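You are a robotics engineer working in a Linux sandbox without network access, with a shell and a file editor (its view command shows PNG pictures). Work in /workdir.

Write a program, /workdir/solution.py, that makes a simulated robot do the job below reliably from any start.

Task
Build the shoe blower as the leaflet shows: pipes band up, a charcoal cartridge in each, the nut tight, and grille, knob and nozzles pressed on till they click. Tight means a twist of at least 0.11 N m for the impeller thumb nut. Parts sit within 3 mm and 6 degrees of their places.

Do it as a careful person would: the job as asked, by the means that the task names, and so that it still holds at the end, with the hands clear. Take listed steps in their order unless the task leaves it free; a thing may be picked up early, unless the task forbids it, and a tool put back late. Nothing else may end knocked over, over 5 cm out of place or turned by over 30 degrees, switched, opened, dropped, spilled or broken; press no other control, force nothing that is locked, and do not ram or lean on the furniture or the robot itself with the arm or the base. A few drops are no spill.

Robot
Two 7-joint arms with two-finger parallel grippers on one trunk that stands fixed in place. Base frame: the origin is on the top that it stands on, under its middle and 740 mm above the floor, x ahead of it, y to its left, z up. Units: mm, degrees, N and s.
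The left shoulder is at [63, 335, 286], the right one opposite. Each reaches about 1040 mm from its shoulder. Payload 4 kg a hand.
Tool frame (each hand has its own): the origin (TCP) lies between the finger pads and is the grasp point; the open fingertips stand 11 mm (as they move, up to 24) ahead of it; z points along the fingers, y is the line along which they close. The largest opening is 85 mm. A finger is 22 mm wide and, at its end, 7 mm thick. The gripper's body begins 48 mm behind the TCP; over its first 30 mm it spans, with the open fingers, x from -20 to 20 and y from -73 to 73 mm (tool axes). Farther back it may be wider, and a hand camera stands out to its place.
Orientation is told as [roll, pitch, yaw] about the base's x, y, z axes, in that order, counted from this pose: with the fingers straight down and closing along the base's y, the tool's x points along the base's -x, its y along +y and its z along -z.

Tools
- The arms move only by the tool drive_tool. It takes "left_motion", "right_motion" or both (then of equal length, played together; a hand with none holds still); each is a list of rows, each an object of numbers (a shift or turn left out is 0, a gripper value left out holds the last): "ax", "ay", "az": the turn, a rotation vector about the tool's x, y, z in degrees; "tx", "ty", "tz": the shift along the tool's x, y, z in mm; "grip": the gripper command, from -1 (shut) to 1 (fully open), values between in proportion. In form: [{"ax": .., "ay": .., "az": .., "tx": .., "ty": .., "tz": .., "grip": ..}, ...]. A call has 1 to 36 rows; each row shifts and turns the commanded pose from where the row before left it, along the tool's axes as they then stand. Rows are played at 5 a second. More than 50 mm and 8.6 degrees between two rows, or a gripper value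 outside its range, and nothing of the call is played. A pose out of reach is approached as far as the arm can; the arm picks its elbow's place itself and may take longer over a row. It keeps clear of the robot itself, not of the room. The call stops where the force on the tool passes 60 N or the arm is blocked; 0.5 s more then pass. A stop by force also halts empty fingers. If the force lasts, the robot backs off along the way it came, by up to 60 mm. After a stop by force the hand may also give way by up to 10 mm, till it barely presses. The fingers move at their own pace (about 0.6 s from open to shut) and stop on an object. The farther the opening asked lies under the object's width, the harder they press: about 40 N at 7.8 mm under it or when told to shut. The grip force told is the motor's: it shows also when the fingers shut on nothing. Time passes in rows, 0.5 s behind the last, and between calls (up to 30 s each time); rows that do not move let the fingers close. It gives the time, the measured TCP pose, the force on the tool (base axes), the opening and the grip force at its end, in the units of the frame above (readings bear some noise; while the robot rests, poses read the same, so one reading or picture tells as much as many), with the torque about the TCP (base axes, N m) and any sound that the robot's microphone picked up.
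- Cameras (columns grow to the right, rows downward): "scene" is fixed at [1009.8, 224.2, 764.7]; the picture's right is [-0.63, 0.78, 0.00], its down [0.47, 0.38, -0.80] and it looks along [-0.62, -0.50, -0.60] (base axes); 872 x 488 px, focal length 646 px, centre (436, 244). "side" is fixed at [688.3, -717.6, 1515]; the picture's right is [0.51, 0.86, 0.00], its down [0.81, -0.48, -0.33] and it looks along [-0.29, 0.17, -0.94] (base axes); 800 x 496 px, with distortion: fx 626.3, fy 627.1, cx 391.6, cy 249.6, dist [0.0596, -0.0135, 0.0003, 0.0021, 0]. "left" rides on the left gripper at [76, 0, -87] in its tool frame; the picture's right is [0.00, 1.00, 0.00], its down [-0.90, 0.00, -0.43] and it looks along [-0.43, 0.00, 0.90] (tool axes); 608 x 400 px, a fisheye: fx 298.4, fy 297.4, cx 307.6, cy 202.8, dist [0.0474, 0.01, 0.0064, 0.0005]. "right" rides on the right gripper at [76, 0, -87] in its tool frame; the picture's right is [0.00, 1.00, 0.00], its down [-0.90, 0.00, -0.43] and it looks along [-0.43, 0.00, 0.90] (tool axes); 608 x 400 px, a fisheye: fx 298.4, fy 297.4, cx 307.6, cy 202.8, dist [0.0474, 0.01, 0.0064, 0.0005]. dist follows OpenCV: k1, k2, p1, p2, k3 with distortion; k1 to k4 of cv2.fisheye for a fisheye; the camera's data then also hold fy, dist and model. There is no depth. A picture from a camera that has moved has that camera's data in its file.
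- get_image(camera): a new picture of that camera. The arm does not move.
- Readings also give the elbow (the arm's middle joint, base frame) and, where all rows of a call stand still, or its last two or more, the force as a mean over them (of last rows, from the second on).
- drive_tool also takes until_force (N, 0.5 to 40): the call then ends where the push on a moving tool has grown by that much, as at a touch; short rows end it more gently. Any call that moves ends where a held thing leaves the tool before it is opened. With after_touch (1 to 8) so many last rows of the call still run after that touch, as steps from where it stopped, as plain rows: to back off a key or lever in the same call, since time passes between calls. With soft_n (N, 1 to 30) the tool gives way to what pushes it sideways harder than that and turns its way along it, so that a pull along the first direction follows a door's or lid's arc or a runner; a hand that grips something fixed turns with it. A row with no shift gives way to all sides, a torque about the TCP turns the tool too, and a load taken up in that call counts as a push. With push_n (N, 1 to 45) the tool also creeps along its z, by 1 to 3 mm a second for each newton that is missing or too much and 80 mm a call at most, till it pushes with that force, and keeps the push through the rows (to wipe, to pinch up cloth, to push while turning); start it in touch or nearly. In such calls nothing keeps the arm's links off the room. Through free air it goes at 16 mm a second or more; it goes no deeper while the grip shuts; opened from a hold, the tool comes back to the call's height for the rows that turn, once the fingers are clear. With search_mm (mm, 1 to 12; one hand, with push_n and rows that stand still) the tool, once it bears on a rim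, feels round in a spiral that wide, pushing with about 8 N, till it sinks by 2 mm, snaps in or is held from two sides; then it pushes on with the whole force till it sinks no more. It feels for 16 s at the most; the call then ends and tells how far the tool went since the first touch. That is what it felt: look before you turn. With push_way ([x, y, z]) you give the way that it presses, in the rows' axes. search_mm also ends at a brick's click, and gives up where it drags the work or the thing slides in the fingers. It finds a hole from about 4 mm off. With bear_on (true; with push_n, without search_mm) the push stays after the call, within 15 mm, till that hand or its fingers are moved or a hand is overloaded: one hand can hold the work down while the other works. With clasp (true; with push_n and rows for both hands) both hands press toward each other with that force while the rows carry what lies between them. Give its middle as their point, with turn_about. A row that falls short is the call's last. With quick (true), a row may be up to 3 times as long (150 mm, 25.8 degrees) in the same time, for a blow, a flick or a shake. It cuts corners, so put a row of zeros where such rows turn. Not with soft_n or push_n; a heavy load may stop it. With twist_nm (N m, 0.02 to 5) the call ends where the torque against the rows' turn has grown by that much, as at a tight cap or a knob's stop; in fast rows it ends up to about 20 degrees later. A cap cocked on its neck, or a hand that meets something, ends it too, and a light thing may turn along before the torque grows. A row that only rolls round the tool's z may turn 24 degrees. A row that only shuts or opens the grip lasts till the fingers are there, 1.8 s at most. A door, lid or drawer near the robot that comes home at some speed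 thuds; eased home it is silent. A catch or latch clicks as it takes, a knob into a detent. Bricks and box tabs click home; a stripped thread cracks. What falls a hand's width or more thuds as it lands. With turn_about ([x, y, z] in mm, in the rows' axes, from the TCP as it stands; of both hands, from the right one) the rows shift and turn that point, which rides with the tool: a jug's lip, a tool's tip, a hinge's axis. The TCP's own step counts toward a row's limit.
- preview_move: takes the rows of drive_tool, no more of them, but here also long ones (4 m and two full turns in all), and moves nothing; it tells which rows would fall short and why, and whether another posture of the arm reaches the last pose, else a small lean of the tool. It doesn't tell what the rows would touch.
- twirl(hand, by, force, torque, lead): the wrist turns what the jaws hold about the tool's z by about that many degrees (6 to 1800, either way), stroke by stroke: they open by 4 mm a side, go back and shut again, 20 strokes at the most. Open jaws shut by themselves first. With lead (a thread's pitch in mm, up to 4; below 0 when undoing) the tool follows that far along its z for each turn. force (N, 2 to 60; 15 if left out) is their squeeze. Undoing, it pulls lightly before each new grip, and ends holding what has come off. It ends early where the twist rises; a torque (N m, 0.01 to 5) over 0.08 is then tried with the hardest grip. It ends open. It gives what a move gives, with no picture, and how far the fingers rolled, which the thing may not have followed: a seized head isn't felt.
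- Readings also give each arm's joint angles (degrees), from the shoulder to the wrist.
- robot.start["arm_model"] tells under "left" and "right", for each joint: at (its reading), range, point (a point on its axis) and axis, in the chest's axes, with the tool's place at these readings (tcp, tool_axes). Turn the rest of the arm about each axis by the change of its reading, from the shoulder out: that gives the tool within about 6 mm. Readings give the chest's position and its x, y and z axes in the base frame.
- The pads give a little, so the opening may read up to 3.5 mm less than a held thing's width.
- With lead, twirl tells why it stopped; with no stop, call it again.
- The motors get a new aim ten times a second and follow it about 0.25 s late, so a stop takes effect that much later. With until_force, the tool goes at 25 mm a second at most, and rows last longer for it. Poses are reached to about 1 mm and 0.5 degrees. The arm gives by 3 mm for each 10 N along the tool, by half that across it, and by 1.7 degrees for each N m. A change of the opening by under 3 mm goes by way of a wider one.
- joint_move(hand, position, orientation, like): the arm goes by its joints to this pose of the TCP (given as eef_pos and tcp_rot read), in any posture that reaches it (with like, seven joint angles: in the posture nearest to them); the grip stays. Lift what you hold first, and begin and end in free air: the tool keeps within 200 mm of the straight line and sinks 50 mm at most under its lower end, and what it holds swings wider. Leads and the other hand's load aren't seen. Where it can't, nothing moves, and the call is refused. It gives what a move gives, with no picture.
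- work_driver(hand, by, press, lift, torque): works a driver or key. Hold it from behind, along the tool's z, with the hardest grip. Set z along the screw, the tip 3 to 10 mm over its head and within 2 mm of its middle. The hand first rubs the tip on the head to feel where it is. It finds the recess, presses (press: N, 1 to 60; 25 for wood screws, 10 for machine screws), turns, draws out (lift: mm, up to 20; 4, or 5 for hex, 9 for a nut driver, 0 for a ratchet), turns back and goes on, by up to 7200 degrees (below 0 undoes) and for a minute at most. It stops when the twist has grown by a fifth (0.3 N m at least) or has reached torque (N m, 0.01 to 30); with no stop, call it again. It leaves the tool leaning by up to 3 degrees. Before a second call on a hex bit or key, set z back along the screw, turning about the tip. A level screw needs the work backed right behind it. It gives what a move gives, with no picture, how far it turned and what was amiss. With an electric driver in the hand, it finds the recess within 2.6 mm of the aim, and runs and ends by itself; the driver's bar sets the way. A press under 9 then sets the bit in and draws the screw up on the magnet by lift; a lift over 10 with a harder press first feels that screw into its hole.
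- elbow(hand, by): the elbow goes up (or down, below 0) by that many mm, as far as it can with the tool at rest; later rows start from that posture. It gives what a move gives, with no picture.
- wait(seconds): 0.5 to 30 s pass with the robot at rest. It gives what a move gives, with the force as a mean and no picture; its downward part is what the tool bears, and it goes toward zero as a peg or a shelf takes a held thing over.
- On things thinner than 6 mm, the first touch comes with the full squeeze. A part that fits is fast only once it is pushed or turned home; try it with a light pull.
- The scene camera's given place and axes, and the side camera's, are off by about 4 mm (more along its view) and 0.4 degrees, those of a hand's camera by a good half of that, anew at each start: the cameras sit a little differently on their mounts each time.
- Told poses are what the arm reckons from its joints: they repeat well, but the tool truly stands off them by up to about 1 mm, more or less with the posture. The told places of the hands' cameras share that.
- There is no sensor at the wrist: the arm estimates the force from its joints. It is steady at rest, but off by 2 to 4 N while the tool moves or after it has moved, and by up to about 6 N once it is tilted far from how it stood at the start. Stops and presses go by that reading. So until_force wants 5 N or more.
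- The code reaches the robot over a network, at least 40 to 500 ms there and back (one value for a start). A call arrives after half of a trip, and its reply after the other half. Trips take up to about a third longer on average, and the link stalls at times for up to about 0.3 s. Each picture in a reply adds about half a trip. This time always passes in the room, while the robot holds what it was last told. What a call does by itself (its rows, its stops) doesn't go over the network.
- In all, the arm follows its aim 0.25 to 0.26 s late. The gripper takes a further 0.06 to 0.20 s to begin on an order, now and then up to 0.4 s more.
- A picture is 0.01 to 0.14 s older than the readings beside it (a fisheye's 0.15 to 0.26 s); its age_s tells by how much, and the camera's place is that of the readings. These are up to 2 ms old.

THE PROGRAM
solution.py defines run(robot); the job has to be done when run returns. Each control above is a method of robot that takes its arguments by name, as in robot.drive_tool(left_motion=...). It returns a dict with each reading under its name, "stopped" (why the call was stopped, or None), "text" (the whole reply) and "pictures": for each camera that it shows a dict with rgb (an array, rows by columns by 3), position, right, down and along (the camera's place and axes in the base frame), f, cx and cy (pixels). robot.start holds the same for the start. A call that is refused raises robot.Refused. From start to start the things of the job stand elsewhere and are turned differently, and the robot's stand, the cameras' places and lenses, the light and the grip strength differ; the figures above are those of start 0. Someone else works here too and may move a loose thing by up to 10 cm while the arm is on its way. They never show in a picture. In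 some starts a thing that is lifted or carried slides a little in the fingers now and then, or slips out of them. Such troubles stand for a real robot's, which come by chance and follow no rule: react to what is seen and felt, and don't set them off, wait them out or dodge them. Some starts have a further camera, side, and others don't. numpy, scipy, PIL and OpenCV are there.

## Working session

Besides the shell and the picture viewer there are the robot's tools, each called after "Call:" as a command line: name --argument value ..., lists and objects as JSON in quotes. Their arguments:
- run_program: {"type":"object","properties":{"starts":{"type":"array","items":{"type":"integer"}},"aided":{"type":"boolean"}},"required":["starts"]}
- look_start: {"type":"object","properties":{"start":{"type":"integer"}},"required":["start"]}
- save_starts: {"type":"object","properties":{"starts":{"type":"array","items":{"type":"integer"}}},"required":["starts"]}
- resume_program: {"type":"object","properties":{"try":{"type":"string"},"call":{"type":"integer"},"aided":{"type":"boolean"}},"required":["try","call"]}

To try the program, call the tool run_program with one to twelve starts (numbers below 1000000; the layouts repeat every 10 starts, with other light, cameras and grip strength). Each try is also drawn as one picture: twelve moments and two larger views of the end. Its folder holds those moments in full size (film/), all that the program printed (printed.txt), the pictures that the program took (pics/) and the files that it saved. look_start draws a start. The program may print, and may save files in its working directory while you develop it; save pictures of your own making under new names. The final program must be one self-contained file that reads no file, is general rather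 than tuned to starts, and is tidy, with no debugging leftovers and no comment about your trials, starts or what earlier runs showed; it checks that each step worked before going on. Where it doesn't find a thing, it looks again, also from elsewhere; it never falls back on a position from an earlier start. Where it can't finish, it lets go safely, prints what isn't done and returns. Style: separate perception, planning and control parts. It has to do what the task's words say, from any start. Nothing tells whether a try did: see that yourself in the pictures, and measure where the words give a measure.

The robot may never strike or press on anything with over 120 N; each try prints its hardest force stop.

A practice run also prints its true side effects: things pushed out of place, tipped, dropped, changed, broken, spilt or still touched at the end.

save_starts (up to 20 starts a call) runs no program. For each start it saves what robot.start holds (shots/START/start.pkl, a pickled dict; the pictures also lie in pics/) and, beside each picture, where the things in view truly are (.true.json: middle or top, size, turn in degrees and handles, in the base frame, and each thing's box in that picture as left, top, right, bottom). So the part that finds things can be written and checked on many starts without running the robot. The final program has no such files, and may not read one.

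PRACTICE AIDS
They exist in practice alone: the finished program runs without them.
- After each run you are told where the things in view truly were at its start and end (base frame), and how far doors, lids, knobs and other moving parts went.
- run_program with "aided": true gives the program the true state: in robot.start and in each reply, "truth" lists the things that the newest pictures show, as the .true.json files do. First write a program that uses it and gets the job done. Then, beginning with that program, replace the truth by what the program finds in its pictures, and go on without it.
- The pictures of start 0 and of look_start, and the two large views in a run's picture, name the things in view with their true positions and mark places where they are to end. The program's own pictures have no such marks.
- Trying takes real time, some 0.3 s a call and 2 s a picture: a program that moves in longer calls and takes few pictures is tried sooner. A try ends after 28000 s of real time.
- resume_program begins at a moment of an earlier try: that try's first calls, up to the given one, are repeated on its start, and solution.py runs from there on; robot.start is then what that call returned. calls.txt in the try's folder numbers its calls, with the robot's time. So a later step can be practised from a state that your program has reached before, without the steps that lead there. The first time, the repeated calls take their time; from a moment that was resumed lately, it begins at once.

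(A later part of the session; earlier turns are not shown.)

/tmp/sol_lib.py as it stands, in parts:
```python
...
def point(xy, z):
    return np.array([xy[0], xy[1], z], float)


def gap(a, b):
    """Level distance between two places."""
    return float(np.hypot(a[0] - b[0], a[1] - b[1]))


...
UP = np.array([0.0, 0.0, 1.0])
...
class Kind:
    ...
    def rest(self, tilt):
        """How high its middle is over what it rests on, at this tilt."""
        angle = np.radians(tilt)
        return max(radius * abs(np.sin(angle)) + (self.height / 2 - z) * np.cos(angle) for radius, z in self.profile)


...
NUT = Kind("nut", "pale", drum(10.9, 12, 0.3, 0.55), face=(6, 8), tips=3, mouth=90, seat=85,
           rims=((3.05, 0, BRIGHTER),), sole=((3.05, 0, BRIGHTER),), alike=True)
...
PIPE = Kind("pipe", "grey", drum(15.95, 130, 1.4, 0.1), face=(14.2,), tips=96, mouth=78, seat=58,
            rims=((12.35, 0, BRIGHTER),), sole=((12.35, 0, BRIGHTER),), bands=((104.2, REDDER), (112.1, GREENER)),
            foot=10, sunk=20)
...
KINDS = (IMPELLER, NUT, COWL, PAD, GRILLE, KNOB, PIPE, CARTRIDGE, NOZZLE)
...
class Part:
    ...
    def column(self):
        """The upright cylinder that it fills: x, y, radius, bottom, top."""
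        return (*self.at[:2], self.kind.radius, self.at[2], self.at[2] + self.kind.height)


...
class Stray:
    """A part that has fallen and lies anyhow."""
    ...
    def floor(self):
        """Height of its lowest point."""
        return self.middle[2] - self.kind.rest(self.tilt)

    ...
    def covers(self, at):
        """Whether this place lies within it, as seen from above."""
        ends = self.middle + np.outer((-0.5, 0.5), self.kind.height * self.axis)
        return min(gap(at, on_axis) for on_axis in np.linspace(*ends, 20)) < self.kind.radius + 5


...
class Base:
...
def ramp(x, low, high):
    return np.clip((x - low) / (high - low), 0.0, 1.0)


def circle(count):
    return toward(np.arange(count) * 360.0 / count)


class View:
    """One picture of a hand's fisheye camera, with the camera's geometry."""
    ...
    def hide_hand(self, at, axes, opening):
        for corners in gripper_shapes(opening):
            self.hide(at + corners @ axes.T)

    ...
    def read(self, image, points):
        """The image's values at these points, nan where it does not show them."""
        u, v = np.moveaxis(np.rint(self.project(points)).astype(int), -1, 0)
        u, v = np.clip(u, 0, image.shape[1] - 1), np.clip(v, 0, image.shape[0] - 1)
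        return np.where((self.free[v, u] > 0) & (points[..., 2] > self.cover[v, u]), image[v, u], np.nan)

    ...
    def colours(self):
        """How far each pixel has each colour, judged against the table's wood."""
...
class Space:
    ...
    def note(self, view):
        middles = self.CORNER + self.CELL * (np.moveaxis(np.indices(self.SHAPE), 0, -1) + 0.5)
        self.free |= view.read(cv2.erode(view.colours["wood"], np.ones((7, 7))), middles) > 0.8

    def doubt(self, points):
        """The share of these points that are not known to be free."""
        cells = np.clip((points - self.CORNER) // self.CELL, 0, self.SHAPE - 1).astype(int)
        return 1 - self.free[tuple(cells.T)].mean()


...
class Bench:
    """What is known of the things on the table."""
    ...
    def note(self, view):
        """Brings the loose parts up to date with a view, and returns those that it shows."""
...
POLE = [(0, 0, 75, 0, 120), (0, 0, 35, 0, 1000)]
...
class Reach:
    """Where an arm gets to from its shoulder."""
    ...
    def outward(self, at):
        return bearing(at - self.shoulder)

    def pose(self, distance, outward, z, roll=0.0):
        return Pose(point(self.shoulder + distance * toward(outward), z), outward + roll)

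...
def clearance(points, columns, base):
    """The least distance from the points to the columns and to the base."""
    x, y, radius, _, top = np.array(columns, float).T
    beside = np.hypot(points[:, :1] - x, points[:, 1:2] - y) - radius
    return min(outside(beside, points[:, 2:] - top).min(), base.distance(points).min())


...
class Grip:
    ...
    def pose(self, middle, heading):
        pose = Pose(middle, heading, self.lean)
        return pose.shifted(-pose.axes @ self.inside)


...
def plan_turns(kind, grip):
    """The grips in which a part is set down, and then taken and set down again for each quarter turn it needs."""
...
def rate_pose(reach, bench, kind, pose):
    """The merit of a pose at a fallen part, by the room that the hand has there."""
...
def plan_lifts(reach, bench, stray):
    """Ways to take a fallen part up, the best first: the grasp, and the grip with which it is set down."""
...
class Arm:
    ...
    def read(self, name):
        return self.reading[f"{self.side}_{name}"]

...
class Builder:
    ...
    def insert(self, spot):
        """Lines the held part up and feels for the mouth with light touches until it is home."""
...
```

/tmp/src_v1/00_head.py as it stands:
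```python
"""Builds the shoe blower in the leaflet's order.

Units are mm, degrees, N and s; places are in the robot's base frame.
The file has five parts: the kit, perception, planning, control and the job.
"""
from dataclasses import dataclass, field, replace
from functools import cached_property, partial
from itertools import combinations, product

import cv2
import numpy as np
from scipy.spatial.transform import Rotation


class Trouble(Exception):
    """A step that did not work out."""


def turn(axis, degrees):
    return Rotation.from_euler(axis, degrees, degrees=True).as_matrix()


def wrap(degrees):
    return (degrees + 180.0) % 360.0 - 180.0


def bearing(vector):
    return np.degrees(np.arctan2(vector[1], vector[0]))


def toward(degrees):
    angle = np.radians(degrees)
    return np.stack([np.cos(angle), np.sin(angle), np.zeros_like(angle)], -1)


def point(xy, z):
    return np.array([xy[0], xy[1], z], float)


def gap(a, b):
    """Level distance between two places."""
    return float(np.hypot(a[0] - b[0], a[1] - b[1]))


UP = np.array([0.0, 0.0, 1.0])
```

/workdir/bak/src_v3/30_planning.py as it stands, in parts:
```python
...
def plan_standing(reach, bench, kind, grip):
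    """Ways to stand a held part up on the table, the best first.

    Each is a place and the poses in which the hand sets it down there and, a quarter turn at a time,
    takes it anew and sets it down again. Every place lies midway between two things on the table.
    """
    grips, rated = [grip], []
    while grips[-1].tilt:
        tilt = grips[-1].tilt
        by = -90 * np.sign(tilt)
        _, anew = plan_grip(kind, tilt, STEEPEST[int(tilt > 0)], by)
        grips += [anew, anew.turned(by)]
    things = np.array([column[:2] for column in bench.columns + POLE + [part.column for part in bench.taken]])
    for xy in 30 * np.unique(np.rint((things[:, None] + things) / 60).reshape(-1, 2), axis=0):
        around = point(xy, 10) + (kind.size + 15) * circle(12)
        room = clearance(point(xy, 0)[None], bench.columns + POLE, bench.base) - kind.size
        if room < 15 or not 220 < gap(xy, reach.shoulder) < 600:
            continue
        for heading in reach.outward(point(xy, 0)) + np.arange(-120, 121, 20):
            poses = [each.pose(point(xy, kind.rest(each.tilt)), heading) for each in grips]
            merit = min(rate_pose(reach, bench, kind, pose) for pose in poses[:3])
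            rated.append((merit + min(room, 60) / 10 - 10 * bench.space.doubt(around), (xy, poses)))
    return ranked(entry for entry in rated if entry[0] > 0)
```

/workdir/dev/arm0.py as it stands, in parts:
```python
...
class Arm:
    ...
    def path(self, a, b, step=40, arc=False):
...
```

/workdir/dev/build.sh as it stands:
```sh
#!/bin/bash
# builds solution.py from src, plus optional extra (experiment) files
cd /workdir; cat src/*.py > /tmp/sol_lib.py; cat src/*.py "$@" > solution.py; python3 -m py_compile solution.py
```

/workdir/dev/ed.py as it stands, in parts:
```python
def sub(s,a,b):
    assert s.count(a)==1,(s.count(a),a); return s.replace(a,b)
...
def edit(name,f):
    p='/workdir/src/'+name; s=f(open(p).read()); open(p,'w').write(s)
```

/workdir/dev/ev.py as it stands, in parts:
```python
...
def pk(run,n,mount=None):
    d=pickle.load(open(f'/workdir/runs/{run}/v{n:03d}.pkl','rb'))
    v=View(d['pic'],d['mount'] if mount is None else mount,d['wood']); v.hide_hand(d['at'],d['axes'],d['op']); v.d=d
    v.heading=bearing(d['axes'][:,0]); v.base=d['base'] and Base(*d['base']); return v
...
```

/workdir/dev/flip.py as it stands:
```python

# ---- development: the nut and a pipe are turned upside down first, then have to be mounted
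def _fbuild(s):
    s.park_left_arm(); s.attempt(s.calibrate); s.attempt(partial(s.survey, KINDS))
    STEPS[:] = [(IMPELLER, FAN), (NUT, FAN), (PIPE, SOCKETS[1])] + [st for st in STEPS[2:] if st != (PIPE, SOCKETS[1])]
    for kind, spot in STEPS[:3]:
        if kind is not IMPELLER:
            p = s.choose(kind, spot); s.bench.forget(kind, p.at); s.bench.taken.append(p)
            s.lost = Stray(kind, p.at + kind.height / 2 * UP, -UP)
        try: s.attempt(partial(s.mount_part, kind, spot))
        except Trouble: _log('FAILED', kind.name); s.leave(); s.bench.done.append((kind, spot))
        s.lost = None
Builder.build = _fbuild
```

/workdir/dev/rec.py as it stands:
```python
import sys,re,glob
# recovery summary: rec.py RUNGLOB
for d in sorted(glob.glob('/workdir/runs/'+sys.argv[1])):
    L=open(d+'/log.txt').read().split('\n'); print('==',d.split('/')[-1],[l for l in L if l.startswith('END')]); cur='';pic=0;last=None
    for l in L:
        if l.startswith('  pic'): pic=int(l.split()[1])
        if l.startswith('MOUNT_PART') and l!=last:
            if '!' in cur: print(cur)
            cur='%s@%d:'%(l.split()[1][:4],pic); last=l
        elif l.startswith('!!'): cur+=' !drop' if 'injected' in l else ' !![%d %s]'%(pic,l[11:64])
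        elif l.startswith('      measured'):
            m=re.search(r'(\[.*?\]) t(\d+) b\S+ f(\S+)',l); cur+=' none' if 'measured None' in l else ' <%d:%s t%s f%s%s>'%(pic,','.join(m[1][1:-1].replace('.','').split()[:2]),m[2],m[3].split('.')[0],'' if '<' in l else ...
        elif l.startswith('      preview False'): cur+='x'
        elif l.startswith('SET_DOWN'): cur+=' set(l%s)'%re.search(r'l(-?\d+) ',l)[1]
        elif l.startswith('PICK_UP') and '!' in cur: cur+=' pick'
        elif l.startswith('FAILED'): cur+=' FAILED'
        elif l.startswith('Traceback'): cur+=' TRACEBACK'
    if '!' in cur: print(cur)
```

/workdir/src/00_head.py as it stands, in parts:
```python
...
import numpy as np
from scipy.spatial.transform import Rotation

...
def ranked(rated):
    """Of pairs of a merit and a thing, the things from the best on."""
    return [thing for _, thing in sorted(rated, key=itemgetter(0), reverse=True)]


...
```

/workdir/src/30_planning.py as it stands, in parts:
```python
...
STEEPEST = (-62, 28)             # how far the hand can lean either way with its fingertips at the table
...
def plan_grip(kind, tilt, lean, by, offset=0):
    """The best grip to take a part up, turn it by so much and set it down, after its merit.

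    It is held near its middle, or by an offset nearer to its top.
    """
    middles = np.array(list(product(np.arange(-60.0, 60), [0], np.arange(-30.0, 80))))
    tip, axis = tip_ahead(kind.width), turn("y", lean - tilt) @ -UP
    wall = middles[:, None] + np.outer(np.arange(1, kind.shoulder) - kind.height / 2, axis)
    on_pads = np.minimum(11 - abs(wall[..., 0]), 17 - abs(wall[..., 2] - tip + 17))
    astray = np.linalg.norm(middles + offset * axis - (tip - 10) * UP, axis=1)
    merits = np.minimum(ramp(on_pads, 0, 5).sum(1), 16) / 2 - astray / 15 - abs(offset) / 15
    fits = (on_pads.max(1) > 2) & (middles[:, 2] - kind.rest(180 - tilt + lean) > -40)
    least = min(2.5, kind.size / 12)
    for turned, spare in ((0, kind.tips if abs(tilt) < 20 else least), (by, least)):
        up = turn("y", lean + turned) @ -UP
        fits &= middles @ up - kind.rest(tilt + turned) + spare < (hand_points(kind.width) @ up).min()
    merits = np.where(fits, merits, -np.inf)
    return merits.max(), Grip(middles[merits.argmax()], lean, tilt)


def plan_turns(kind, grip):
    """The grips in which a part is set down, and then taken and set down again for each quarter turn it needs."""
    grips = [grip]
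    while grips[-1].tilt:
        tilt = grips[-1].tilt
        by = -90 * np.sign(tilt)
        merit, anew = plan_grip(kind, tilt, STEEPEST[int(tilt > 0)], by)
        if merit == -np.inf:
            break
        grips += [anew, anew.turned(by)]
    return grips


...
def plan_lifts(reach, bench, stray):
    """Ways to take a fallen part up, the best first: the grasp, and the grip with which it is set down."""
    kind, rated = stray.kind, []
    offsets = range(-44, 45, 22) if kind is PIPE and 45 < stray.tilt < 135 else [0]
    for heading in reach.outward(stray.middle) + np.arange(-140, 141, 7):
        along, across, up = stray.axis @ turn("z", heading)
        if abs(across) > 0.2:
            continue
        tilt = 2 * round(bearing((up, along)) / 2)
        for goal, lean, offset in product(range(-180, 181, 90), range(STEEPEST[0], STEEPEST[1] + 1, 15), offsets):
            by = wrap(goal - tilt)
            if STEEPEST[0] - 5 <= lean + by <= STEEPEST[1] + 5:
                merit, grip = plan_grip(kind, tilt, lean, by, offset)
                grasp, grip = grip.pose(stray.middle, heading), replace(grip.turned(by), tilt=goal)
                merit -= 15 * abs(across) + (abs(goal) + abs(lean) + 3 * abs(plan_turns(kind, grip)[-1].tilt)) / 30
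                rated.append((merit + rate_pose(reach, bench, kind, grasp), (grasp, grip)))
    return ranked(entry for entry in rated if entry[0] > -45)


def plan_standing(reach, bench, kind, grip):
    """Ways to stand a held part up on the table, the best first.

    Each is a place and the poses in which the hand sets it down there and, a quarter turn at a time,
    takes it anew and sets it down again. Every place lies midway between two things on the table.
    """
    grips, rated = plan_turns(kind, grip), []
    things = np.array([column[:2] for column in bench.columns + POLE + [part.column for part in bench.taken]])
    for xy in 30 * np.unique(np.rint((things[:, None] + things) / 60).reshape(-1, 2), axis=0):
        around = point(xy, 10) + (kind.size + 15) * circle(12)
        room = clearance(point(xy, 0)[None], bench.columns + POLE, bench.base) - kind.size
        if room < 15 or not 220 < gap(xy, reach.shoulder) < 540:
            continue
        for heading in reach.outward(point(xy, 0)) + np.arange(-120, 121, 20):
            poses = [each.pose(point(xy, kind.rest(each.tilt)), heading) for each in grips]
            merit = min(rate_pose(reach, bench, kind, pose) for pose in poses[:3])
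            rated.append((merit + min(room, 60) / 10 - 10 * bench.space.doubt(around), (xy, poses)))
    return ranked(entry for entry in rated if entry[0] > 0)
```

View /workdir/runs/026_start87/film.png

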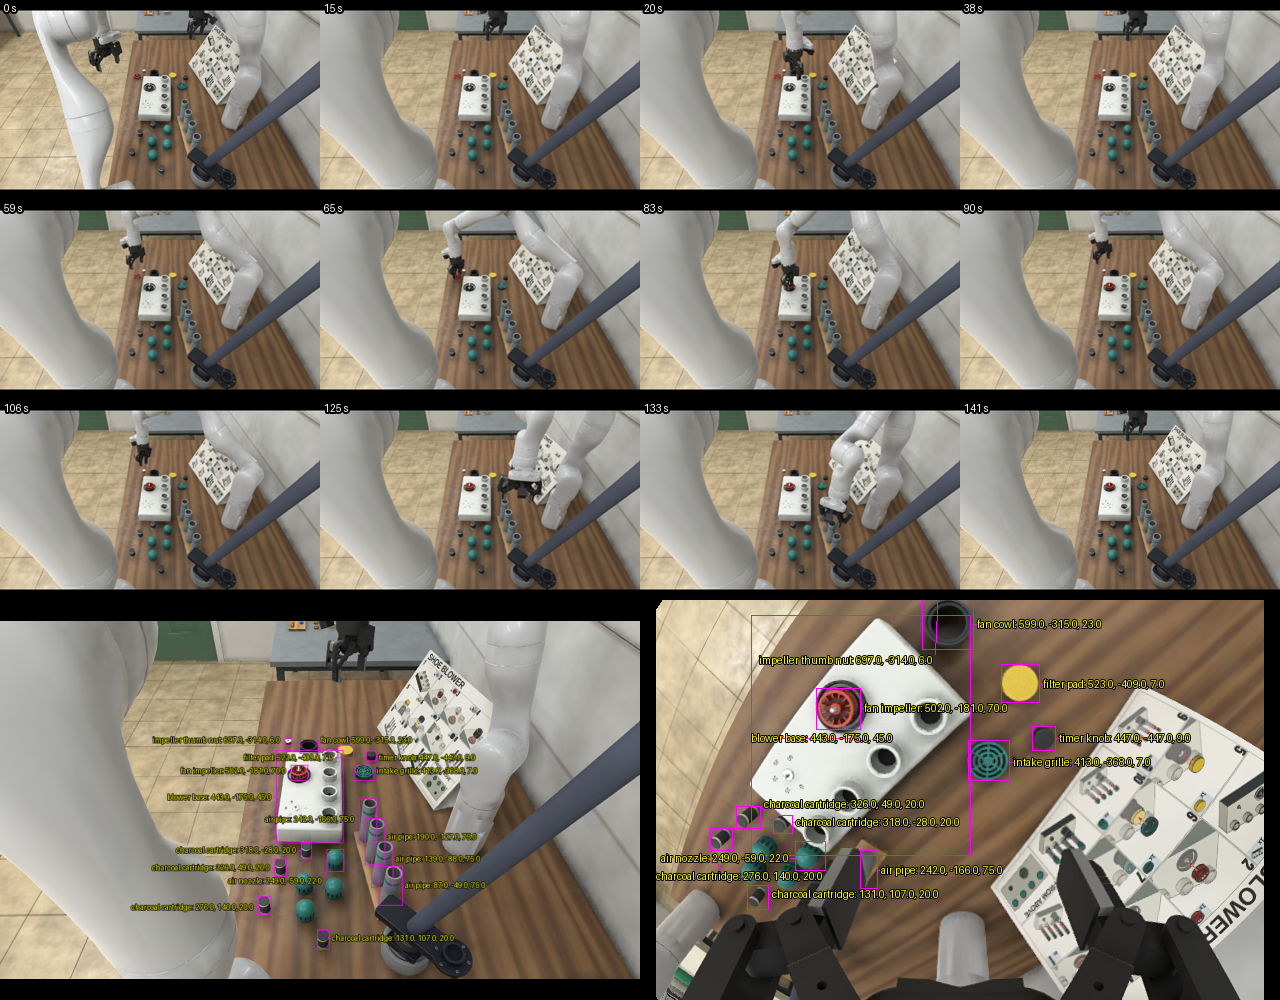

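```bash
cd /workdir; export OMP_NUM_THREADS=1 OPENBLAS_NUM_THREADS=1; dev/build.sh; cat dev/ev.py | head -30; cat > /tmp/t_stand.py <<'E'
import sys,pickle,glob; sys.path.insert(0,'/tmp')
from sol_lib import *
np.set_printoptions(precision=1,suppress=True,linewidth=200)
def load(run,n):
    d=pickle.load(open(f'/workdir/runs/{run}/v{n:03d}.pkl','rb')); v=View(d['pic'],d['mount'],d['wood']); v.hide_hand(d['at'],d['axes'],d['op']); return d,v
def bench_of(run,last):
    d,_=load(run,last)
    st=pickle.load(open('/workdir/shots/%d/start.pkl'%(int(run.split('start')[1])%10),'rb'))
    first,second=st['arm_model']['right']['point'][:2]
    reach=Reach(st['chest position']+point(first,second[2])@np.array(st['chest axes']))
    b=Bench(reach.serves); b.base=Base(*d['base'])
    for n in range(2,last+1):
        e,v=load(run,n)
        if e['hold'] or e['wood'] is None: continue
        b.space.note(v)
        if n>5 and e['at'][2]>150: b.note(v)
    return reach,b
if __name__=='__main__':
  for run,last,kind,at in (('026_start87',21,NUT,(696,-315,6)),('026_start87',24,PIPE,(139,-89,75)),('026_start81',47,PIPE,(117,-53,75))):
    reach,b=bench_of(run,last); stray=Stray(kind,np.array(at,float),-UP); b.loose=[p for p in b.loose if not stray.covers(p.at)]
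    print(run,kind.name,reach.shoulder,[(p.kind.name[:3],p.at[:2].round()) for p in b.loose])
    grasp,grip=plan_lifts(reach,b,stray)[0]; grips=plan_turns(kind,grip); print([(g.lean,g.tilt) for g in grips])
    rows=[]
    for x in range(-100,700,30):
      for y in range(-900,200,30):
        xy=np.array([x,y],float)
        around = point(xy, 10) + (kind.size + 15) * circle(12)
        room = clearance(point(xy, 0)[None], b.columns + POLE, b.base) - kind.size
        if room < 15 or not 220 < gap(xy, reach.shoulder) < 640 or b.space.doubt(around)>.6: continue
        best=(-np.inf,0)
        for roll in np.arange(-120,121,20):
            poses=[e.pose(point(xy,kind.rest(e.tilt)),reach.outward(point(xy,0))+roll) for e in grips]
            best=max(best,(min(rate_pose(reach,b,kind,p) for p in poses[:3]),roll))
        rows.append((round(best[0]+min(room,60)/10-10*b.space.doubt(around),1),x,y,int(best[1]),round(gap(xy,reach.shoulder)),round(room),round(b.space.doubt(around),2)))
    rows.sort(reverse=True); print(len(rows),sum(r[0]>-99 for r in rows),rows[:12])
E
time python /tmp/t_stand.py
```

```text
import sys; sys.path[:0]=['/workdir/dev','/tmp']
from geo import pic_of, truth_of, glob, pickle, json
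from sol_lib import *
import time
np.set_printoptions(precision=2,suppress=True,linewidth=200)
CAM=np.array([[0,-.9026,-.4305],[1,0,0],[0,-.4305,.9026]])  # camera axes (columns) in the tool frame
def view_of(png,mount=np.zeros(6),wood=None,opening=85):
    v=View(pic_of(png),mount,wood); axes=v.told_axes@CAM.T; at=v.told_at-axes@[76,0,-87]
    v.hide_hand(at,axes,opening); v.tool=(at,axes); return v
NAMES={'fan impeller':IMPELLER,'impeller thumb nut':NUT,'fan cowl':COWL,'filter pad':PAD,'intake grille':GRILLE,'timer knob':KNOB,'air pipe':PIPE,'charcoal cartridge':CARTRIDGE,'air nozzle':NOZZLE}
def draw(v,outline,at,axes=np.eye(3),im=None,scale=1,col=(255,0,255)):
    im=cv2.resize(v.rgb,None,fx=scale,fy=scale,interpolation=cv2.INTER_CUBIC) if im is None else im
    for p in v.project(at+outline[:,:3]@axes.T): cv2.circle(im,tuple(int(round((k+.5)*scale-.5)) for k in p),0 if scale<3 else 1,col,-1)
    return im
def pk(run,n,mount=None):
    d=pickle.load(open(f'/workdir/runs/{run}/v{n:03d}.pkl','rb'))
    v=View(d['pic'],d['mount'] if mount is None else mount,d['wood']); v.hide_hand(d['at'],d['axes'],d['op']); v.d=d
    v.heading=bearing(d['axes'][:,0]); v.base=d['base'] and Base(*d['base']); return v
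KIND={k.name:k for k in KINDS}
026_start87 nut [  60.  -330.2  285.9] [('car', array([275., 139.])), ('car', array([326.,  47.])), ('pip', array([ 190., -128.])), ('pip', array([ 87., -50.])), ('pip', array([138., -89.])), ('noz', array([196.,   1.])), ('noz', array([248., -60.])), ('pip', array([ 242., -167.])), ('car', array([131., 105.])), ('noz', array([204.,  84.])), ('noz', array([254.,  39.])), ('car', array([317., -30.])), ('nut', array([ 286., -453.])), ('gri', array([ 411., -368.])), ('cow', array([ 598., -316.])), ('fil', array([ 522., -410.])), ('kno', array([ 445., -447.])), ('car', array([ 463., -433.]))]
[(-2.0, -180), (-62, -180), (np.int64(28), np.int64(-90)), (-62, np.int64(-90)), (np.int64(28), np.int64(0))]
315 227 [(np.float64(13.5), 590, -480, 80, 551, 61, np.float64(0.0)), (np.float64(13.0), 620, -420, 80, 567, 62, np.float64(0.0)), (np.float64(13.0), 590, -510, -100, 560, 85, np.float64(0.0)), (np.float64(12.9), 620, -450, 60, 573, 69, np.float64(0.0)), (np.float64(12.9), 590, -540, -60, 570, 110, np.float64(0.0)), (np.float64(12.9), 530, 0, -80, 574, 87, np.float64(0.0)), (np.float64(12.7), 560, -30, -80, 583, 89, np.float64(0.0)), (np.float64(12.7), 500, 30, -80, 569, 85, np.float64(0.0)), (np.float64(12.6), 620, -480, 60, 580, 84, np.float64(0.0)), (np.float64(12.5), 560, -540, -100, 542, 99, np.float64(0.0)), (np.float64(12.4), 590, -60, -80, 595, 91, np.float64(0.0)), (np.float64(12.3), 680, -420, 80, 626, 92, np.float64(0.0))]
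026_start87 pipe [  60.  -330.2  285.9] [('nut', array([ 286., -453.])), ('nut', array([ 696., -315.])), ('cow', array([ 598., -316.])), ('fil', array([ 522., -410.])), ('kno', array([ 445., -447.])), ('car', array([ 463., -433.])), ('nut', array([ 179., -393.])), ('car', array([131., 106.])), ('gri', array([ 411., -369.])), ('pip', array([ 87., -50.])), ('pip', array([ 190., -128.])), ('pip', array([ 242., -168.])), ('car', array([276., 138.])), ('car', array([318., -31.])), ('noz', array([205.,  84.])), ('noz', array([197.,   1.])), ('noz', array([255.,  38.])), ('noz', array([249., -61.])), ('car', array([326.,  47.]))]
[(-2.0, -180), (-62, -180), (np.int64(28), np.int64(-90)), (-62, np.int64(-90)), (np.int64(28), np.int64(0))]
201 132 [(np.float64(10.0), 560, -570, -80, 555, 74, np.float64(0.17)), (np.float64(9.4), 590, -570, -80, 582, 83, np.float64(0.08)), (np.float64(9.3), 590, -30, -80, 609, 56, np.float64(0.0)), (np.float64(9.2), 590, -540, -80, 570, 56, np.float64(0.08)), (np.float64(9.2), 560, 0, -80, 599, 54, np.float64(0.0)), (np.float64(9.1), 590, -600, -80, 595, 111, np.float64(0.08)), (np.float64(9.0), 560, -540, -60, 542, 45, np.float64(0.17)), (np.float64(8.7), 620, -570, -80, 609, 97, np.float64(0.0)), (np.float64(8.7), 530, -570, 60, 528, 67, np.float64(0.25)), (np.float64(8.6), 620, -540, -80, 598, 72, np.float64(0.0)), (np.float64(8.4), 560, -30, -80, 583, 34, np.float64(0.0)), (np.float64(8.2), 560, -600, -80, 568, 103, np.float64(0.17))]
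026_start81 pipe [  60.1 -329.9  285.6] [('car', array([ 494., -121.])), ('nut', array([  81., -474.])), ('gri', array([ 248., -565.])), ('kno', array([ 181., -556.])), ('nut', array([ 391., -659.])), ('fil', array([ 456., -667.])), ('cow', array([ 332., -578.])), ('car', array([414., -95.])), ('car', array([461., -66.])), ('pip', array([ 144., -180.])), ('noz', array([221.,  25.])), ('noz', array([325.,  61.])), ('noz', array([230., -78.])), ('pip', array([ 130., -117.])), ('car', array([428.,  22.])), ('noz', array([319., -77.])), ('pip', array([ 158., -244.]))]
[(-2.0, -180), (-62, -180), (np.int64(28), np.int64(-90)), (-62, np.int64(-90)), (np.int64(28), np.int64(0))]
276 216 [(np.float64(14.3), 260, -750, -80, 465, 82, np.float64(0.0)), (np.float64(14.1), 260, -720, -80, 438, 60, np.float64(0.0)), (np.float64(14.1), 260, -780, -80, 493, 101, np.float64(0.0)), (np.float64(14.0), 290, -750, -80, 479, 58, np.float64(0.0)), (np.float64(14.0), 230, -780, -80, 481, 120, np.float64(0.0)), (np.float64(13.7), 230, -750, -80, 453, 90, np.float64(0.0)), (np.float64(13.4), 230, -720, -80, 426, 60, np.float64(0.0)), (np.float64(13.4), 230, -810, -60, 509, 143, np.float64(0.0)), (np.float64(13.4), 200, -780, -80, 471, 125, np.float64(0.0)), (np.float64(13.4), 200, -810, -80, 500, 154, np.float64(0.0)), (np.float64(12.9), 290, -720, -80, 453, 40, np.float64(0.0)), (np.float64(12.9), 200, -750, -80, 443, 95, np.float64(0.0))]
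real	0m43.224s
user	0m42.592s
sys	0m0.444s
```

```bash
cd /workdir; export OMP_NUM_THREADS=1 OPENBLAS_NUM_THREADS=1; cat > /tmp/t_stand2.py <<'E'
from t_stand import *
for run,last,kind,at in (('026_start87',21,NUT,(696,-315,6)),('026_start87',24,PIPE,(139,-89,75)),('026_start81',47,PIPE,(117,-53,75))):
    reach,b=bench_of(run,last); stray=Stray(kind,np.array(at,float),-UP); b.loose=[p for p in b.loose if not stray.covers(p.at)]
    grasp,grip=plan_lifts(reach,b,stray)[0]; grips=plan_turns(kind,grip)
    rows=[]
    things = np.array([column[:2] for column in b.columns + POLE]+[at[:2]])
    for xy in 30 * np.unique(np.rint((things[:, None] + things) / 60).reshape(-1, 2), axis=0):
        around = point(xy, 10) + (kind.size + 15) * circle(12)
        room = clearance(point(xy, 0)[None], b.columns + POLE, b.base) - kind.size
        if room < 15 or not 220 < gap(xy, reach.shoulder) < 660: continue
        best=(-np.inf,0)
        for roll in np.arange(-120,121,20):
            poses=[e.pose(point(xy,kind.rest(e.tilt)),reach.outward(point(xy,0))+roll) for e in grips]
            best=max(best,(min(rate_pose(reach,b,kind,p) for p in poses[:3]),roll))
        rows.append((float(round(best[0]+min(room,60)/10-10*b.space.doubt(around),1)),*map(int,xy),int(best[1]),round(gap(xy,reach.shoulder)),round(room),float(round(b.space.doubt(around),2))))
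    rows.sort(reverse=True); print(run,kind.name,len(rows),sum(r[0]>-99 for r in rows),rows[:10])
E
cd /tmp; time python t_stand2.py
```

```text
026_start87 nut 31 8 [(-16.2, 690, -300, 80, 631, 52, 0.0), (-36.5, 660, -330, 80, 600, 22, 0.08), (-37.5, 570, -390, 80, 513, 15, 0.17), (-38.0, 270, 90, 100, 470, 21, 0.0), (-50.2, 150, 60, -120, 400, 25, 0.0), (-50.8, 300, 90, 100, 484, 26, 0.0), (-57.9, 240, 120, -100, 485, 16, 0.25), (-77.0, 540, -360, 100, 481, 16, 0.08), (-113.7, 150, 30, -120, 371, 21, 0.17), (-inf, 390, -300, 120, 331, 28, 0.08)]
026_start87 pipe 2 0 [(-inf, 300, -270, 120, 247, 20, 0.08), (-inf, 300, -300, 120, 242, 35, 0.0)]
026_start81 pipe 2 0 [(-inf, 270, -180, 120, 258, 22, 0.08), (-inf, 270, -210, 120, 242, 17, 0.17)]
real	0m23.584s
user	0m23.125s
sys	0m0.426s
```

```bash
cd /workdir; export OMP_NUM_THREADS=1 OPENBLAS_NUM_THREADS=1; cp -r src bak/src_v4; cat dev/ed.py; python - <<'E'
import re
p='src/30_planning.py'; s=open(p).read()
a=s.index('def plan_standing'); 
s=s[:a]+'''def clear_places(reach, bench, kind):
    """Places on the table with room to stand a part up, after their merits. Those amid the things are surest."""
    things = [column[:2] for column in bench.columns + POLE + [part.column for part in bench.taken]]
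    borders, rated = ConvexHull(things).equations, []
    for at in 30.0 * np.array(list(product(range(-8, 24), range(-32, 12), [0]))):
        distance, beyond = gap(at, reach.shoulder), max(0, *borders @ (*at[:2], 1))
        room = clearance(at[None], bench.columns + POLE, bench.base) - kind.size
        around = at + 10 * UP + np.vstack([(kind.size + margin) * circle(12) for margin in (10, 40)])
        merit = min(room, 60) / 10 - 12 * bench.space.doubt(around) - beyond / 20 - max(distance - 540, 0) / 10
        if room > 15 and 220 < distance < 600 and merit > -8:
            rated.append((merit, at))
    return sorted(rated, key=itemgetter(0), reverse=True)[:100]


def plan_standing(reach, bench, kind, grip):
    """Ways to stand a held part up on the table, the best first.

    Each is a place and the poses in which the hand sets it down there and, a quarter turn at a time,
    takes it anew and sets it down again.
    """
    grips, rated = plan_turns(kind, grip), []
    for (merit, at), roll in product(clear_places(reach, bench, kind), range(-120, 121, 20)):
        poses = [each.pose(point(at, kind.rest(each.tilt)), reach.outward(at) + roll) for each in grips]
        rated.append((merit + min(rate_pose(reach, bench, kind, pose) for pose in poses[:3]), (at, poses)))
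    return ranked(entry for entry in rated if entry[0] > -5)
'''
s=s.replace('kind.rest(180 - tilt + lean) > -40)','kind.rest(180 - tilt + lean) > -32)')
open(p,'w').write(s)
p='src/00_head.py'; s=open(p).read()
s=s.replace('from scipy.spatial.transform','from scipy.spatial import ConvexHull\nfrom scipy.spatial.transform'); open(p,'w').write(s)
E
dev/build.sh; cat > /tmp/t_stand3.py <<'E'
from t_stand import *
import time
for k in KINDS:
    print(k.name,[(t,round(float(plan_grip(k,t,STEEPEST[int(t>0)],-90*np.sign(t))[0]),1)) for t in (-180,-90,90,180)])
for run,last,kind,at in (('026_start87',21,NUT,(696,-315,6)),('026_start87',24,PIPE,(139,-89,75)),('026_start81',47,PIPE,(117,-53,75)),('026_start83',20,NUT,(450,-593,6)),('026_start80',19,NUT,(443,-546,6))):
    reach,b=bench_of(run,last); stray=Stray(kind,np.array(at,float),-UP); b.loose=[p for p in b.loose if not stray.covers(p.at)]
    t=time.time(); grasp,grip=plan_lifts(reach,b,stray)[0]; w=plan_standing(reach,b,kind,grip)
    print(run,kind.name,grasp.at,grasp.lean,len(w),[(a[:2],round(p[0].heading-reach.outward(a))) for a,p in w[:6]],round(time.time()-t,1))
E
cd /tmp; time python t_stand3.py
```

```text
def sub(s,a,b):
    assert s.count(a)==1,(s.count(a),a); return s.replace(a,b)
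def between(s,a,b,new):
    i=s.index(a); j=s.index(b,i) if b else len(s); return s[:i]+new+s[j:]
def edit(name,f):
    p='/workdir/src/'+name; s=f(open(p).read()); open(p,'w').write(s)
impeller [(-180, 5.1), (-90, 5.0), (90, 5.1), (180, 5.0)]
nut [(-180, 0.5), (-90, 0.0), (90, 0.5), (180, 0.0)]
cowl [(-180, 8.0), (-90, 8.0), (90, 8.0), (180, 8.0)]
filter pad [(-180, 2.9), (-90, 2.9), (90, 2.9), (180, 2.9)]
grille [(-180, 2.7), (-90, 2.7), (90, 2.7), (180, 2.7)]
knob [(-180, 5.4), (-90, 4.3), (90, 5.4), (180, 4.3)]
pipe [(-180, 7.9), (-90, 6.6), (90, 7.9), (180, 6.6)]
cartridge [(-180, 7.4), (-90, 7.2), (90, 7.4), (180, 7.2)]
nozzle [(-180, 8.0), (-90, 8.0), (90, 8.0), (180, 8.0)]
026_start87 nut [ 695.3 -315.    26. ] -2 86 [(array([ 570., -510.]), 60), (array([ 60., 180.]), -80), (array([ 570., -510.]), 80), (array([ 570., -510.]), 100), (array([ 540., -510.]), 100), (array([ 540., -510.]), 80)] 3.1
026_start87 pipe [139.3 -90.1 109. ] -2 110 [(array([ 540., -540.]), 60), (array([ 540., -540.]), -60), (array([ 540., -570.]), 60), (array([ 540., -540.]), -80), (array([ 540., -540.]), 80), (array([ 540., -570.]), -60)] 3.2
026_start81 pipe [125.2 -47.  107. ] 28 158 [(array([ 540., -540.]), -80), (array([ 510., -540.]), 80), (array([ 540., -540.]), 80), (array([ 540., -510.]), -80), (array([ 270., -720.]), 100), (array([ 540., -570.]), -60)] 2.2
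026_start83 nut [ 449.4 -592.6   26. ] -2 100 [(array([ 480., -270.]), 100), (array([ 510., -300.]), 80), (array([ 510., -270.]), 100), (array([ 480., -360.]), 100), (array([ 480., -360.]), -100), (array([ 480., -390.]), 100)] 3.3
026_start80 nut [ 442.4 -545.7   26. ] -2 105 [(array([ 450., -180.]), 100), (array([ 450., -210.]), 100), (array([ 480., -150.]), 80), (array([ 480., -180.]), 80), (array([ 480., -120.]), 80), (array([450., -60.]), 100)] 3.3
real	0m42.447s
user	0m41.831s
sys	0m0.538s
```

```bash
cd /workdir; python - <<'E'
import sys; sys.path.insert(0,'dev')
from ed import *
def f(s):
    s=sub(s,'range(-8, 24), range(-32, 12)','range(6, 24), range(-32, 12)')
    s=sub(s,'''        merit, anew = plan_grip(kind, tilt, STEEPEST[int(tilt > 0)], by)
        if merit == -np.inf:
            break
''','''        _, anew = plan_grip(kind, tilt, STEEPEST[int(tilt > 0)], by)
''')
    s=sub(s,'(abs(goal) + abs(lean) + 3 * abs(plan_turns(kind, grip)[-1].tilt)) / 30','(abs(goal) + abs(lean)) / 30')
    return s
edit('30_planning.py',f)
E
dev/build.sh dev/spy.py dev/flip.py
```

```text
(no output)
```

Call:
run_program --starts '[81,83,87]' --aided true

```text
start 81: the program ran to its end; ended at 627 s after 301 calls; force stops 0; side effects: none; picture: runs/027_start81/film.png
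truly, at the start (base frame, mm): blower base middle [337.0, -346.0, 45.0], turned 72.0 degrees; fan impeller middle [426.0, -564.0, 9.0], turned 75.0 degrees; fan cowl middle [331.0, -578.0, 23.0], turned 78.0 degrees; filter pad middle [455.0, -668.0, 7.0], turned 117.0 degrees; air pipe middle [158.0, -243.0, 75.0], turned 102.0 degrees; charcoal cartridge middle [494.0, -120.0, 20.0], turned 83.0 degrees; air pipe middle [145.0, -179.0, 75.0], turned 102.0 degrees; charcoal cartridge middle [462.0, -64.0, 20.0], turned 56.0 degrees; air pipe middle [131.0, -116.0, 75.0], turned 102.0 degrees; charcoal cartridge middle [415.0, -94.0, 20.0], turned 102.0 degrees; air pipe middle [117.0, -52.0, 75.0], turned 102.0 degrees; charcoal cartridge middle [429.0, 23.0, 20.0], turned 84.0 degrees; impeller thumb nut middle [394.0, -668.0, 6.0], turned 84.0 degrees; intake grille middle [247.0, -565.0, 7.0], turned 90.0 degrees; timer knob middle [181.0, -556.0, 9.0], turned 88.0 degrees; air nozzle middle [231.0, -76.0, 22.0], turned 87.0 degrees
truly, at the end (base frame, mm): blower base middle [337.0, -346.0, 45.0], turned 72.0 degrees; fan impeller middle [361.0, -400.0, 70.0], turned 94.0 degrees; fan cowl middle [331.0, -578.0, 23.0], turned 78.0 degrees; filter pad middle [455.0, -668.0, 7.0], turned 117.0 degrees; air pipe middle [158.0, -243.0, 75.0], turned 102.0 degrees; charcoal cartridge middle [494.0, -120.0, 20.0], turned 83.0 degrees; air pipe middle [145.0, -179.0, 75.0], turned 102.0 degrees; charcoal cartridge middle [462.0, -64.0, 20.0], turned 56.0 degrees; air pipe middle [131.0, -116.0, 75.0], turned 102.0 degrees; charcoal cartridge middle [415.0, -94.0, 20.0], turned 102.0 degrees; air pipe middle [280.0, -369.0, 123.0], turned -22.0 degrees; charcoal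 cartridge middle [429.0, 23.0, 20.0], turned 84.0 degrees; impeller thumb nut middle [361.0, -401.0, 91.0], turned 120.0 degrees; intake grille middle [247.0, -565.0, 7.0], turned 90.0 degrees; timer knob middle [181.0, -556.0, 9.0], turned 88.0 degrees; air nozzle middle [231.0, -76.0, 22.0], turned 87.0 degrees

start 83: the program ran to its end; ended at 503 s after 256 calls; force stops 0; side effects: none; picture: runs/027_start83/film.png
truly, at the start (base frame, mm): blower base middle [296.0, -327.0, 45.0], turned 92.0 degrees; fan impeller middle [467.0, -505.0, 9.0], turned 107.0 degrees; fan cowl middle [356.0, -563.0, 23.0], turned 105.0 degrees; filter pad middle [369.0, -685.0, 7.0], turned 68.0 degrees; air pipe middle [176.0, -114.0, 75.0], turned 112.0 degrees; charcoal cartridge middle [357.0, -58.0, 20.0], turned 87.0 degrees; air pipe middle [151.0, -54.0, 75.0], turned 112.0 degrees; charcoal cartridge middle [498.0, -95.0, 20.0], turned 87.0 degrees; air pipe middle [126.0, 6.0, 75.0], turned 112.0 degrees; charcoal cartridge middle [350.0, -111.0, 20.0], turned 66.0 degrees; air pipe middle [102.0, 66.0, 75.0], turned 112.0 degrees; charcoal cartridge middle [400.0, 91.0, 20.0], turned 118.0 degrees; impeller thumb nut middle [450.0, -592.0, 6.0], turned 80.0 degrees; intake grille middle [238.0, -597.0, 7.0], turned 87.0 degrees; timer knob middle [174.0, -619.0, 9.0], turned 86.0 degrees; air nozzle middle [444.0, -190.0, 22.0], turned 57.0 degrees
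truly, at the end (base frame, mm): blower base middle [296.0, -327.0, 45.0], turned 92.0 degrees; fan impeller middle [335.0, -371.0, 70.0], turned 122.0 degrees; fan cowl middle [356.0, -563.0, 23.0], turned 105.0 degrees; filter pad middle [369.0, -685.0, 7.0], turned 68.0 degrees; air pipe middle [176.0, -114.0, 75.0], turned 112.0 degrees; charcoal cartridge middle [357.0, -58.0, 20.0], turned 87.0 degrees; air pipe middle [250.0, -367.0, 123.0], turned 117.0 degrees; charcoal cartridge middle [498.0, -95.0, 20.0], turned 87.0 degrees; air pipe middle [126.0, 6.0, 75.0], turned 112.0 degrees; charcoal cartridge middle [350.0, -111.0, 20.0], turned 66.0 degrees; air pipe middle [102.0, 66.0, 75.0], turned 112.0 degrees; charcoal cartridge middle [400.0, 91.0, 20.0], turned 118.0 degrees; impeller thumb nut middle [336.0, -371.0, 91.0], turned -103.0 degrees; intake grille middle [238.0, -597.0, 7.0], turned 87.0 degrees; timer knob middle [174.0, -619.0, 9.0], turned 86.0 degrees; air nozzle middle [444.0, -190.0, 22.0], turned 57.0 degrees

start 87: the program ran to its end; ended at 901 s after 357 calls; force stops 0; side effects: blower pipe2 on the floor; picture: runs/027_start87/film.png
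truly, at the start (base frame, mm): blower base middle [443.0, -175.0, 45.0], turned 132.0 degrees; fan impeller middle [680.0, -240.0, 9.0], turned 120.0 degrees; fan cowl middle [599.0, -315.0, 23.0], turned 126.0 degrees; filter pad middle [523.0, -409.0, 7.0], turned 128.0 degrees; air pipe middle [242.0, -166.0, 75.0], turned 143.0 degrees; charcoal cartridge middle [318.0, -28.0, 20.0], turned 150.0 degrees; air pipe middle [190.0, -127.0, 75.0], turned 143.0 degrees; charcoal cartridge middle [326.0, 49.0, 20.0], turned 110.0 degrees; air pipe middle [139.0, -88.0, 75.0], turned 143.0 degrees; charcoal cartridge middle [276.0, 140.0, 20.0], turned 114.0 degrees; air pipe middle [87.0, -49.0, 75.0], turned 143.0 degrees; charcoal cartridge middle [131.0, 107.0, 20.0], turned 111.0 degrees; impeller thumb nut middle [697.0, -314.0, 6.0], turned 112.0 degrees; intake grille middle [413.0, -368.0, 7.0], turned 119.0 degrees; timer knob middle [447.0, -447.0, 9.0], turned 150.0 degrees; air nozzle middle [249.0, -59.0, 22.0], turned 122.0 degrees
truly, at the end (base frame, mm): blower base middle [443.0, -174.0, 45.0], turned 133.0 degrees; fan impeller middle [502.0, -181.0, 70.0], turned 125.0 degrees; fan cowl middle [599.0, -315.0, 23.0], turned 126.0 degrees; filter pad middle [523.0, -409.0, 7.0], turned 128.0 degrees; air pipe middle [242.0, -166.0, 75.0], turned 143.0 degrees; charcoal cartridge middle [318.0, -28.0, 20.0], turned 150.0 degrees; air pipe middle [190.0, -127.0, 75.0], turned 143.0 degrees; charcoal cartridge middle [326.0, 49.0, 20.0], turned 110.0 degrees; air pipe middle [402.0, 226.0, -724.0], turned 82.0 degrees; charcoal cartridge middle [276.0, 140.0, 20.0], turned 114.0 degrees; air pipe middle [87.0, -49.0, 75.0], turned 143.0 degrees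; charcoal cartridge middle [131.0, 107.0, 20.0], turned 111.0 degrees; impeller thumb nut middle [502.0, -181.0, 91.0], turned 131.0 degrees; intake grille middle [413.0, -368.0, 7.0], turned 119.0 degrees; timer knob middle [447.0, -447.0, 9.0], turned 150.0 degrees; air nozzle middle [249.0, -59.0, 22.0], turned 122.0 degrees
```

```bash
cd /workdir; python dev/rec.py '027_*'; grep -n "TEXT\|SET_DOWN\|STAND_UP" runs/027_start87/log.txt | cut -c1-160 | tail -22
```

```text
== 027_start81 ['END real 765 cpu 70 pics 58']
nut@20: <22:395,-668 t180 f-0> set(l-2) set(l28) !![22 Dropped it slipped out of the fingers] !![22 Trouble the fingers missed the nut] none <27:283,-750 t90 f-0> set(l-2) !![27 Trouble the fingers missed the nut] <29:456,-557 t90 f-0> set(l-2) set(l28) <31:451,-570 t0 f-0> pick
pipe@40: <42:117,-53 t180 f9> set(l-62) set(l-62) <44:509,-511 t0 f-0> !![45 Trouble the pipe stands band down] <47:509,-511 t180 f0> set(l28) set(l28) <49:499,-519 t90 f-0> set(l-62) <51:511,-511 t0 f-0> pick
== 027_start83 ['END real 605 cpu 52 pics 50']
nut@18: <20:450,-593 t180 f-0> set(l-2) set(l28) !![20 Trouble the fingers missed the nut] <22:482,-494 t90 f-0> set(l-2) set(l28) <24:480,-480 t0 f-0> pick
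pipe@34: <36:152,-55 t180 f9> set(l-2) set(l28) set(l28) <38:509,-391 t0 f-0> !![39 Trouble the pipe stands band down] <41:510,-391 t180 f0> set(l28) set(l28) <43:510,-331 t0 f-0> pick
== 027_start87 ['END real 1393 cpu 412 pics 90']
nut@23: <25:696,-315 t180 f-0> set(l-17) set(l28) set(l28) <27:449,60 t0 f0> !![35 Trouble the nut slides past the thread, so it is upsi] <38:449,60 t180 f-0> set(l-2) set(l28) set(l28) <40:450,59 t0 f0> pick
pipe@48: <50:138,-89 t180 f9> set(l-2) set(l28) set(l28) <52:481,29 t0 f-0> !![53 Trouble the pipe stands band down] <55:481,29 t180 f0> set(l28) !![55 Trouble the fingers missed the pipe] none none none none none none none none none none !![90 Missing no pipe was found] FAILED
110:STAND_UP stray nut[ 696. -315.    6.] t180 b0 f-0.0
120:SET_DOWN nut pose[449.  60.  27.]h145l-17 193
132:SET_DOWN nut pose[437.  69.  28.]h145l28 62.442266674525186
146:SET_DOWN nut pose[440.  67.  28.]h145l28 62.442266674525186
225:STAND_UP stray nut[449.  60.   6.] t180 b0 f-0.0
235:SET_DOWN nut pose[451.  60.  26.]h145l-2 193
247:SET_DOWN nut pose[437.  69.  28.]h145l28 62.442266674525186
261:SET_DOWN nut pose[440.  67.  28.]h145l28 62.442266674525186
330:STAND_UP stray pipe[138. -89.  74.] t180 b-180 f9.3
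340:SET_DOWN pipe pose[479.  31.  99.]h-39l-2 286
352:SET_DOWN pipe pose[485.  26.  28.]h-39l28 116.92833854205556
366:SET_DOWN pipe pose[488.  24.  97.]h-39l28 116.92833854205556
404:STAND_UP stray pipe[481.  29.  65.] t180 b-180 f0.1
418:SET_DOWN pipe pose[485.  56.  28.]h-37l28 286
```

View /workdir/runs/027_start87/film.png

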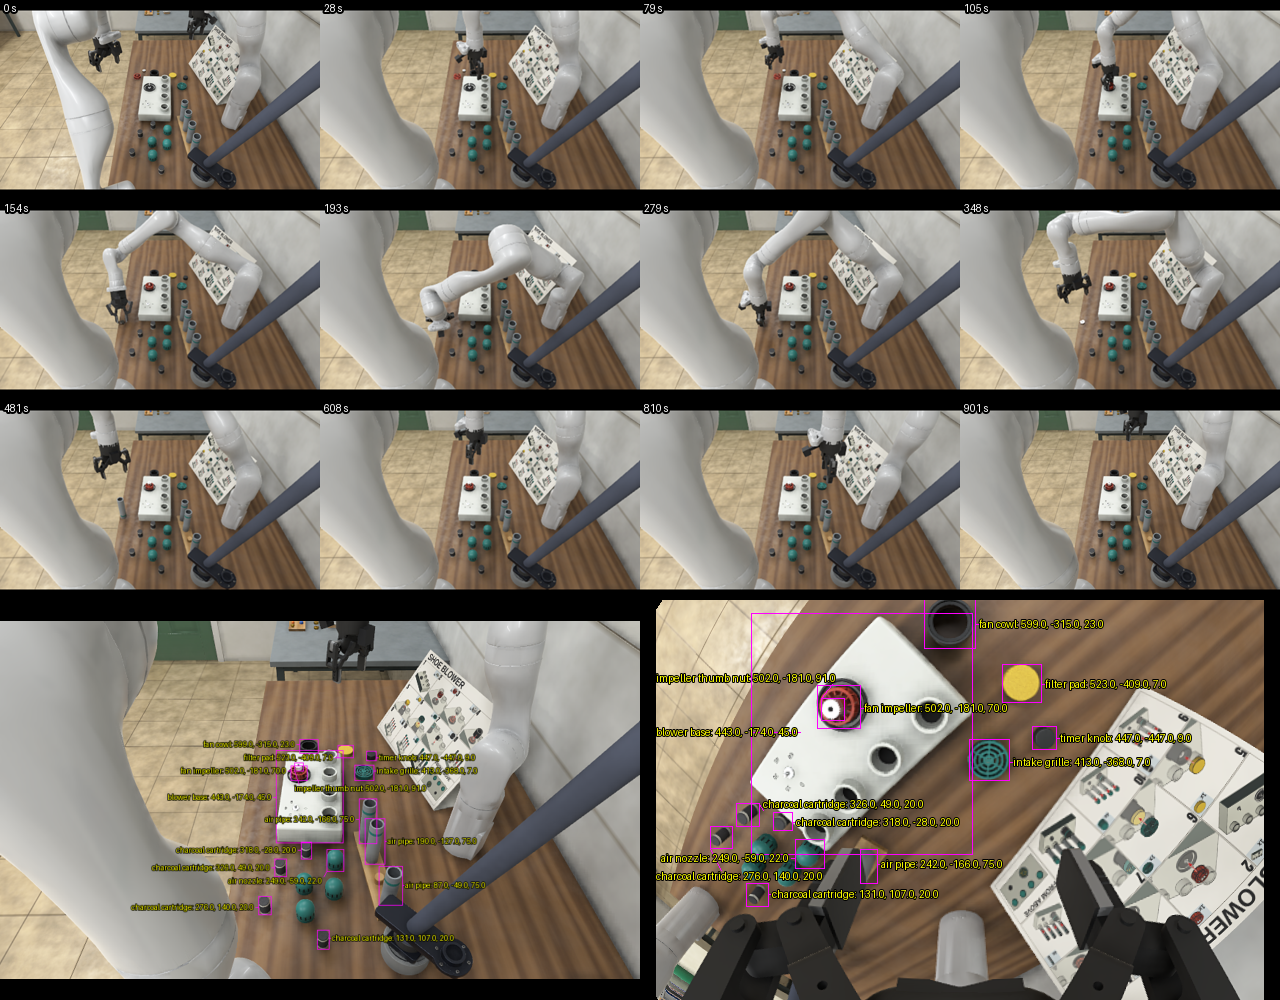

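```bash
cd /workdir; export OMP_NUM_THREADS=1 OPENBLAS_NUM_THREADS=1; cat > /tmp/t_floor.py <<'E'
import sys; sys.path[:0]=['/workdir/dev']
from ev import *
rows=[]
for s in range(100,112):
    run=f'024_start{s}'; v=pk(run,6)
    red,blue,light=np.moveaxis(v.tones-v.wood,-1,0)
    top=ramp(0.1-abs(red+0.01),0,0.04)*ramp(0.14-abs(blue),0,0.05)*ramp(0.4-light,0,0.1)*ramp(light+0.8,0,0.2)
    im=np.hstack([v.rgb,np.dstack([v.colours['wood']*255,top*255,top*255]).astype(np.uint8)])
    rows.append(cv2.resize(im,None,fx=.42,fy=.42,interpolation=cv2.INTER_AREA))
cv2.imwrite('/tmp/floor.png',np.vstack([np.hstack(rows[i:i+3]) for i in range(0,12,3)])[...,::-1])
E
python /tmp/t_floor.py
```

```text
(no output)
```

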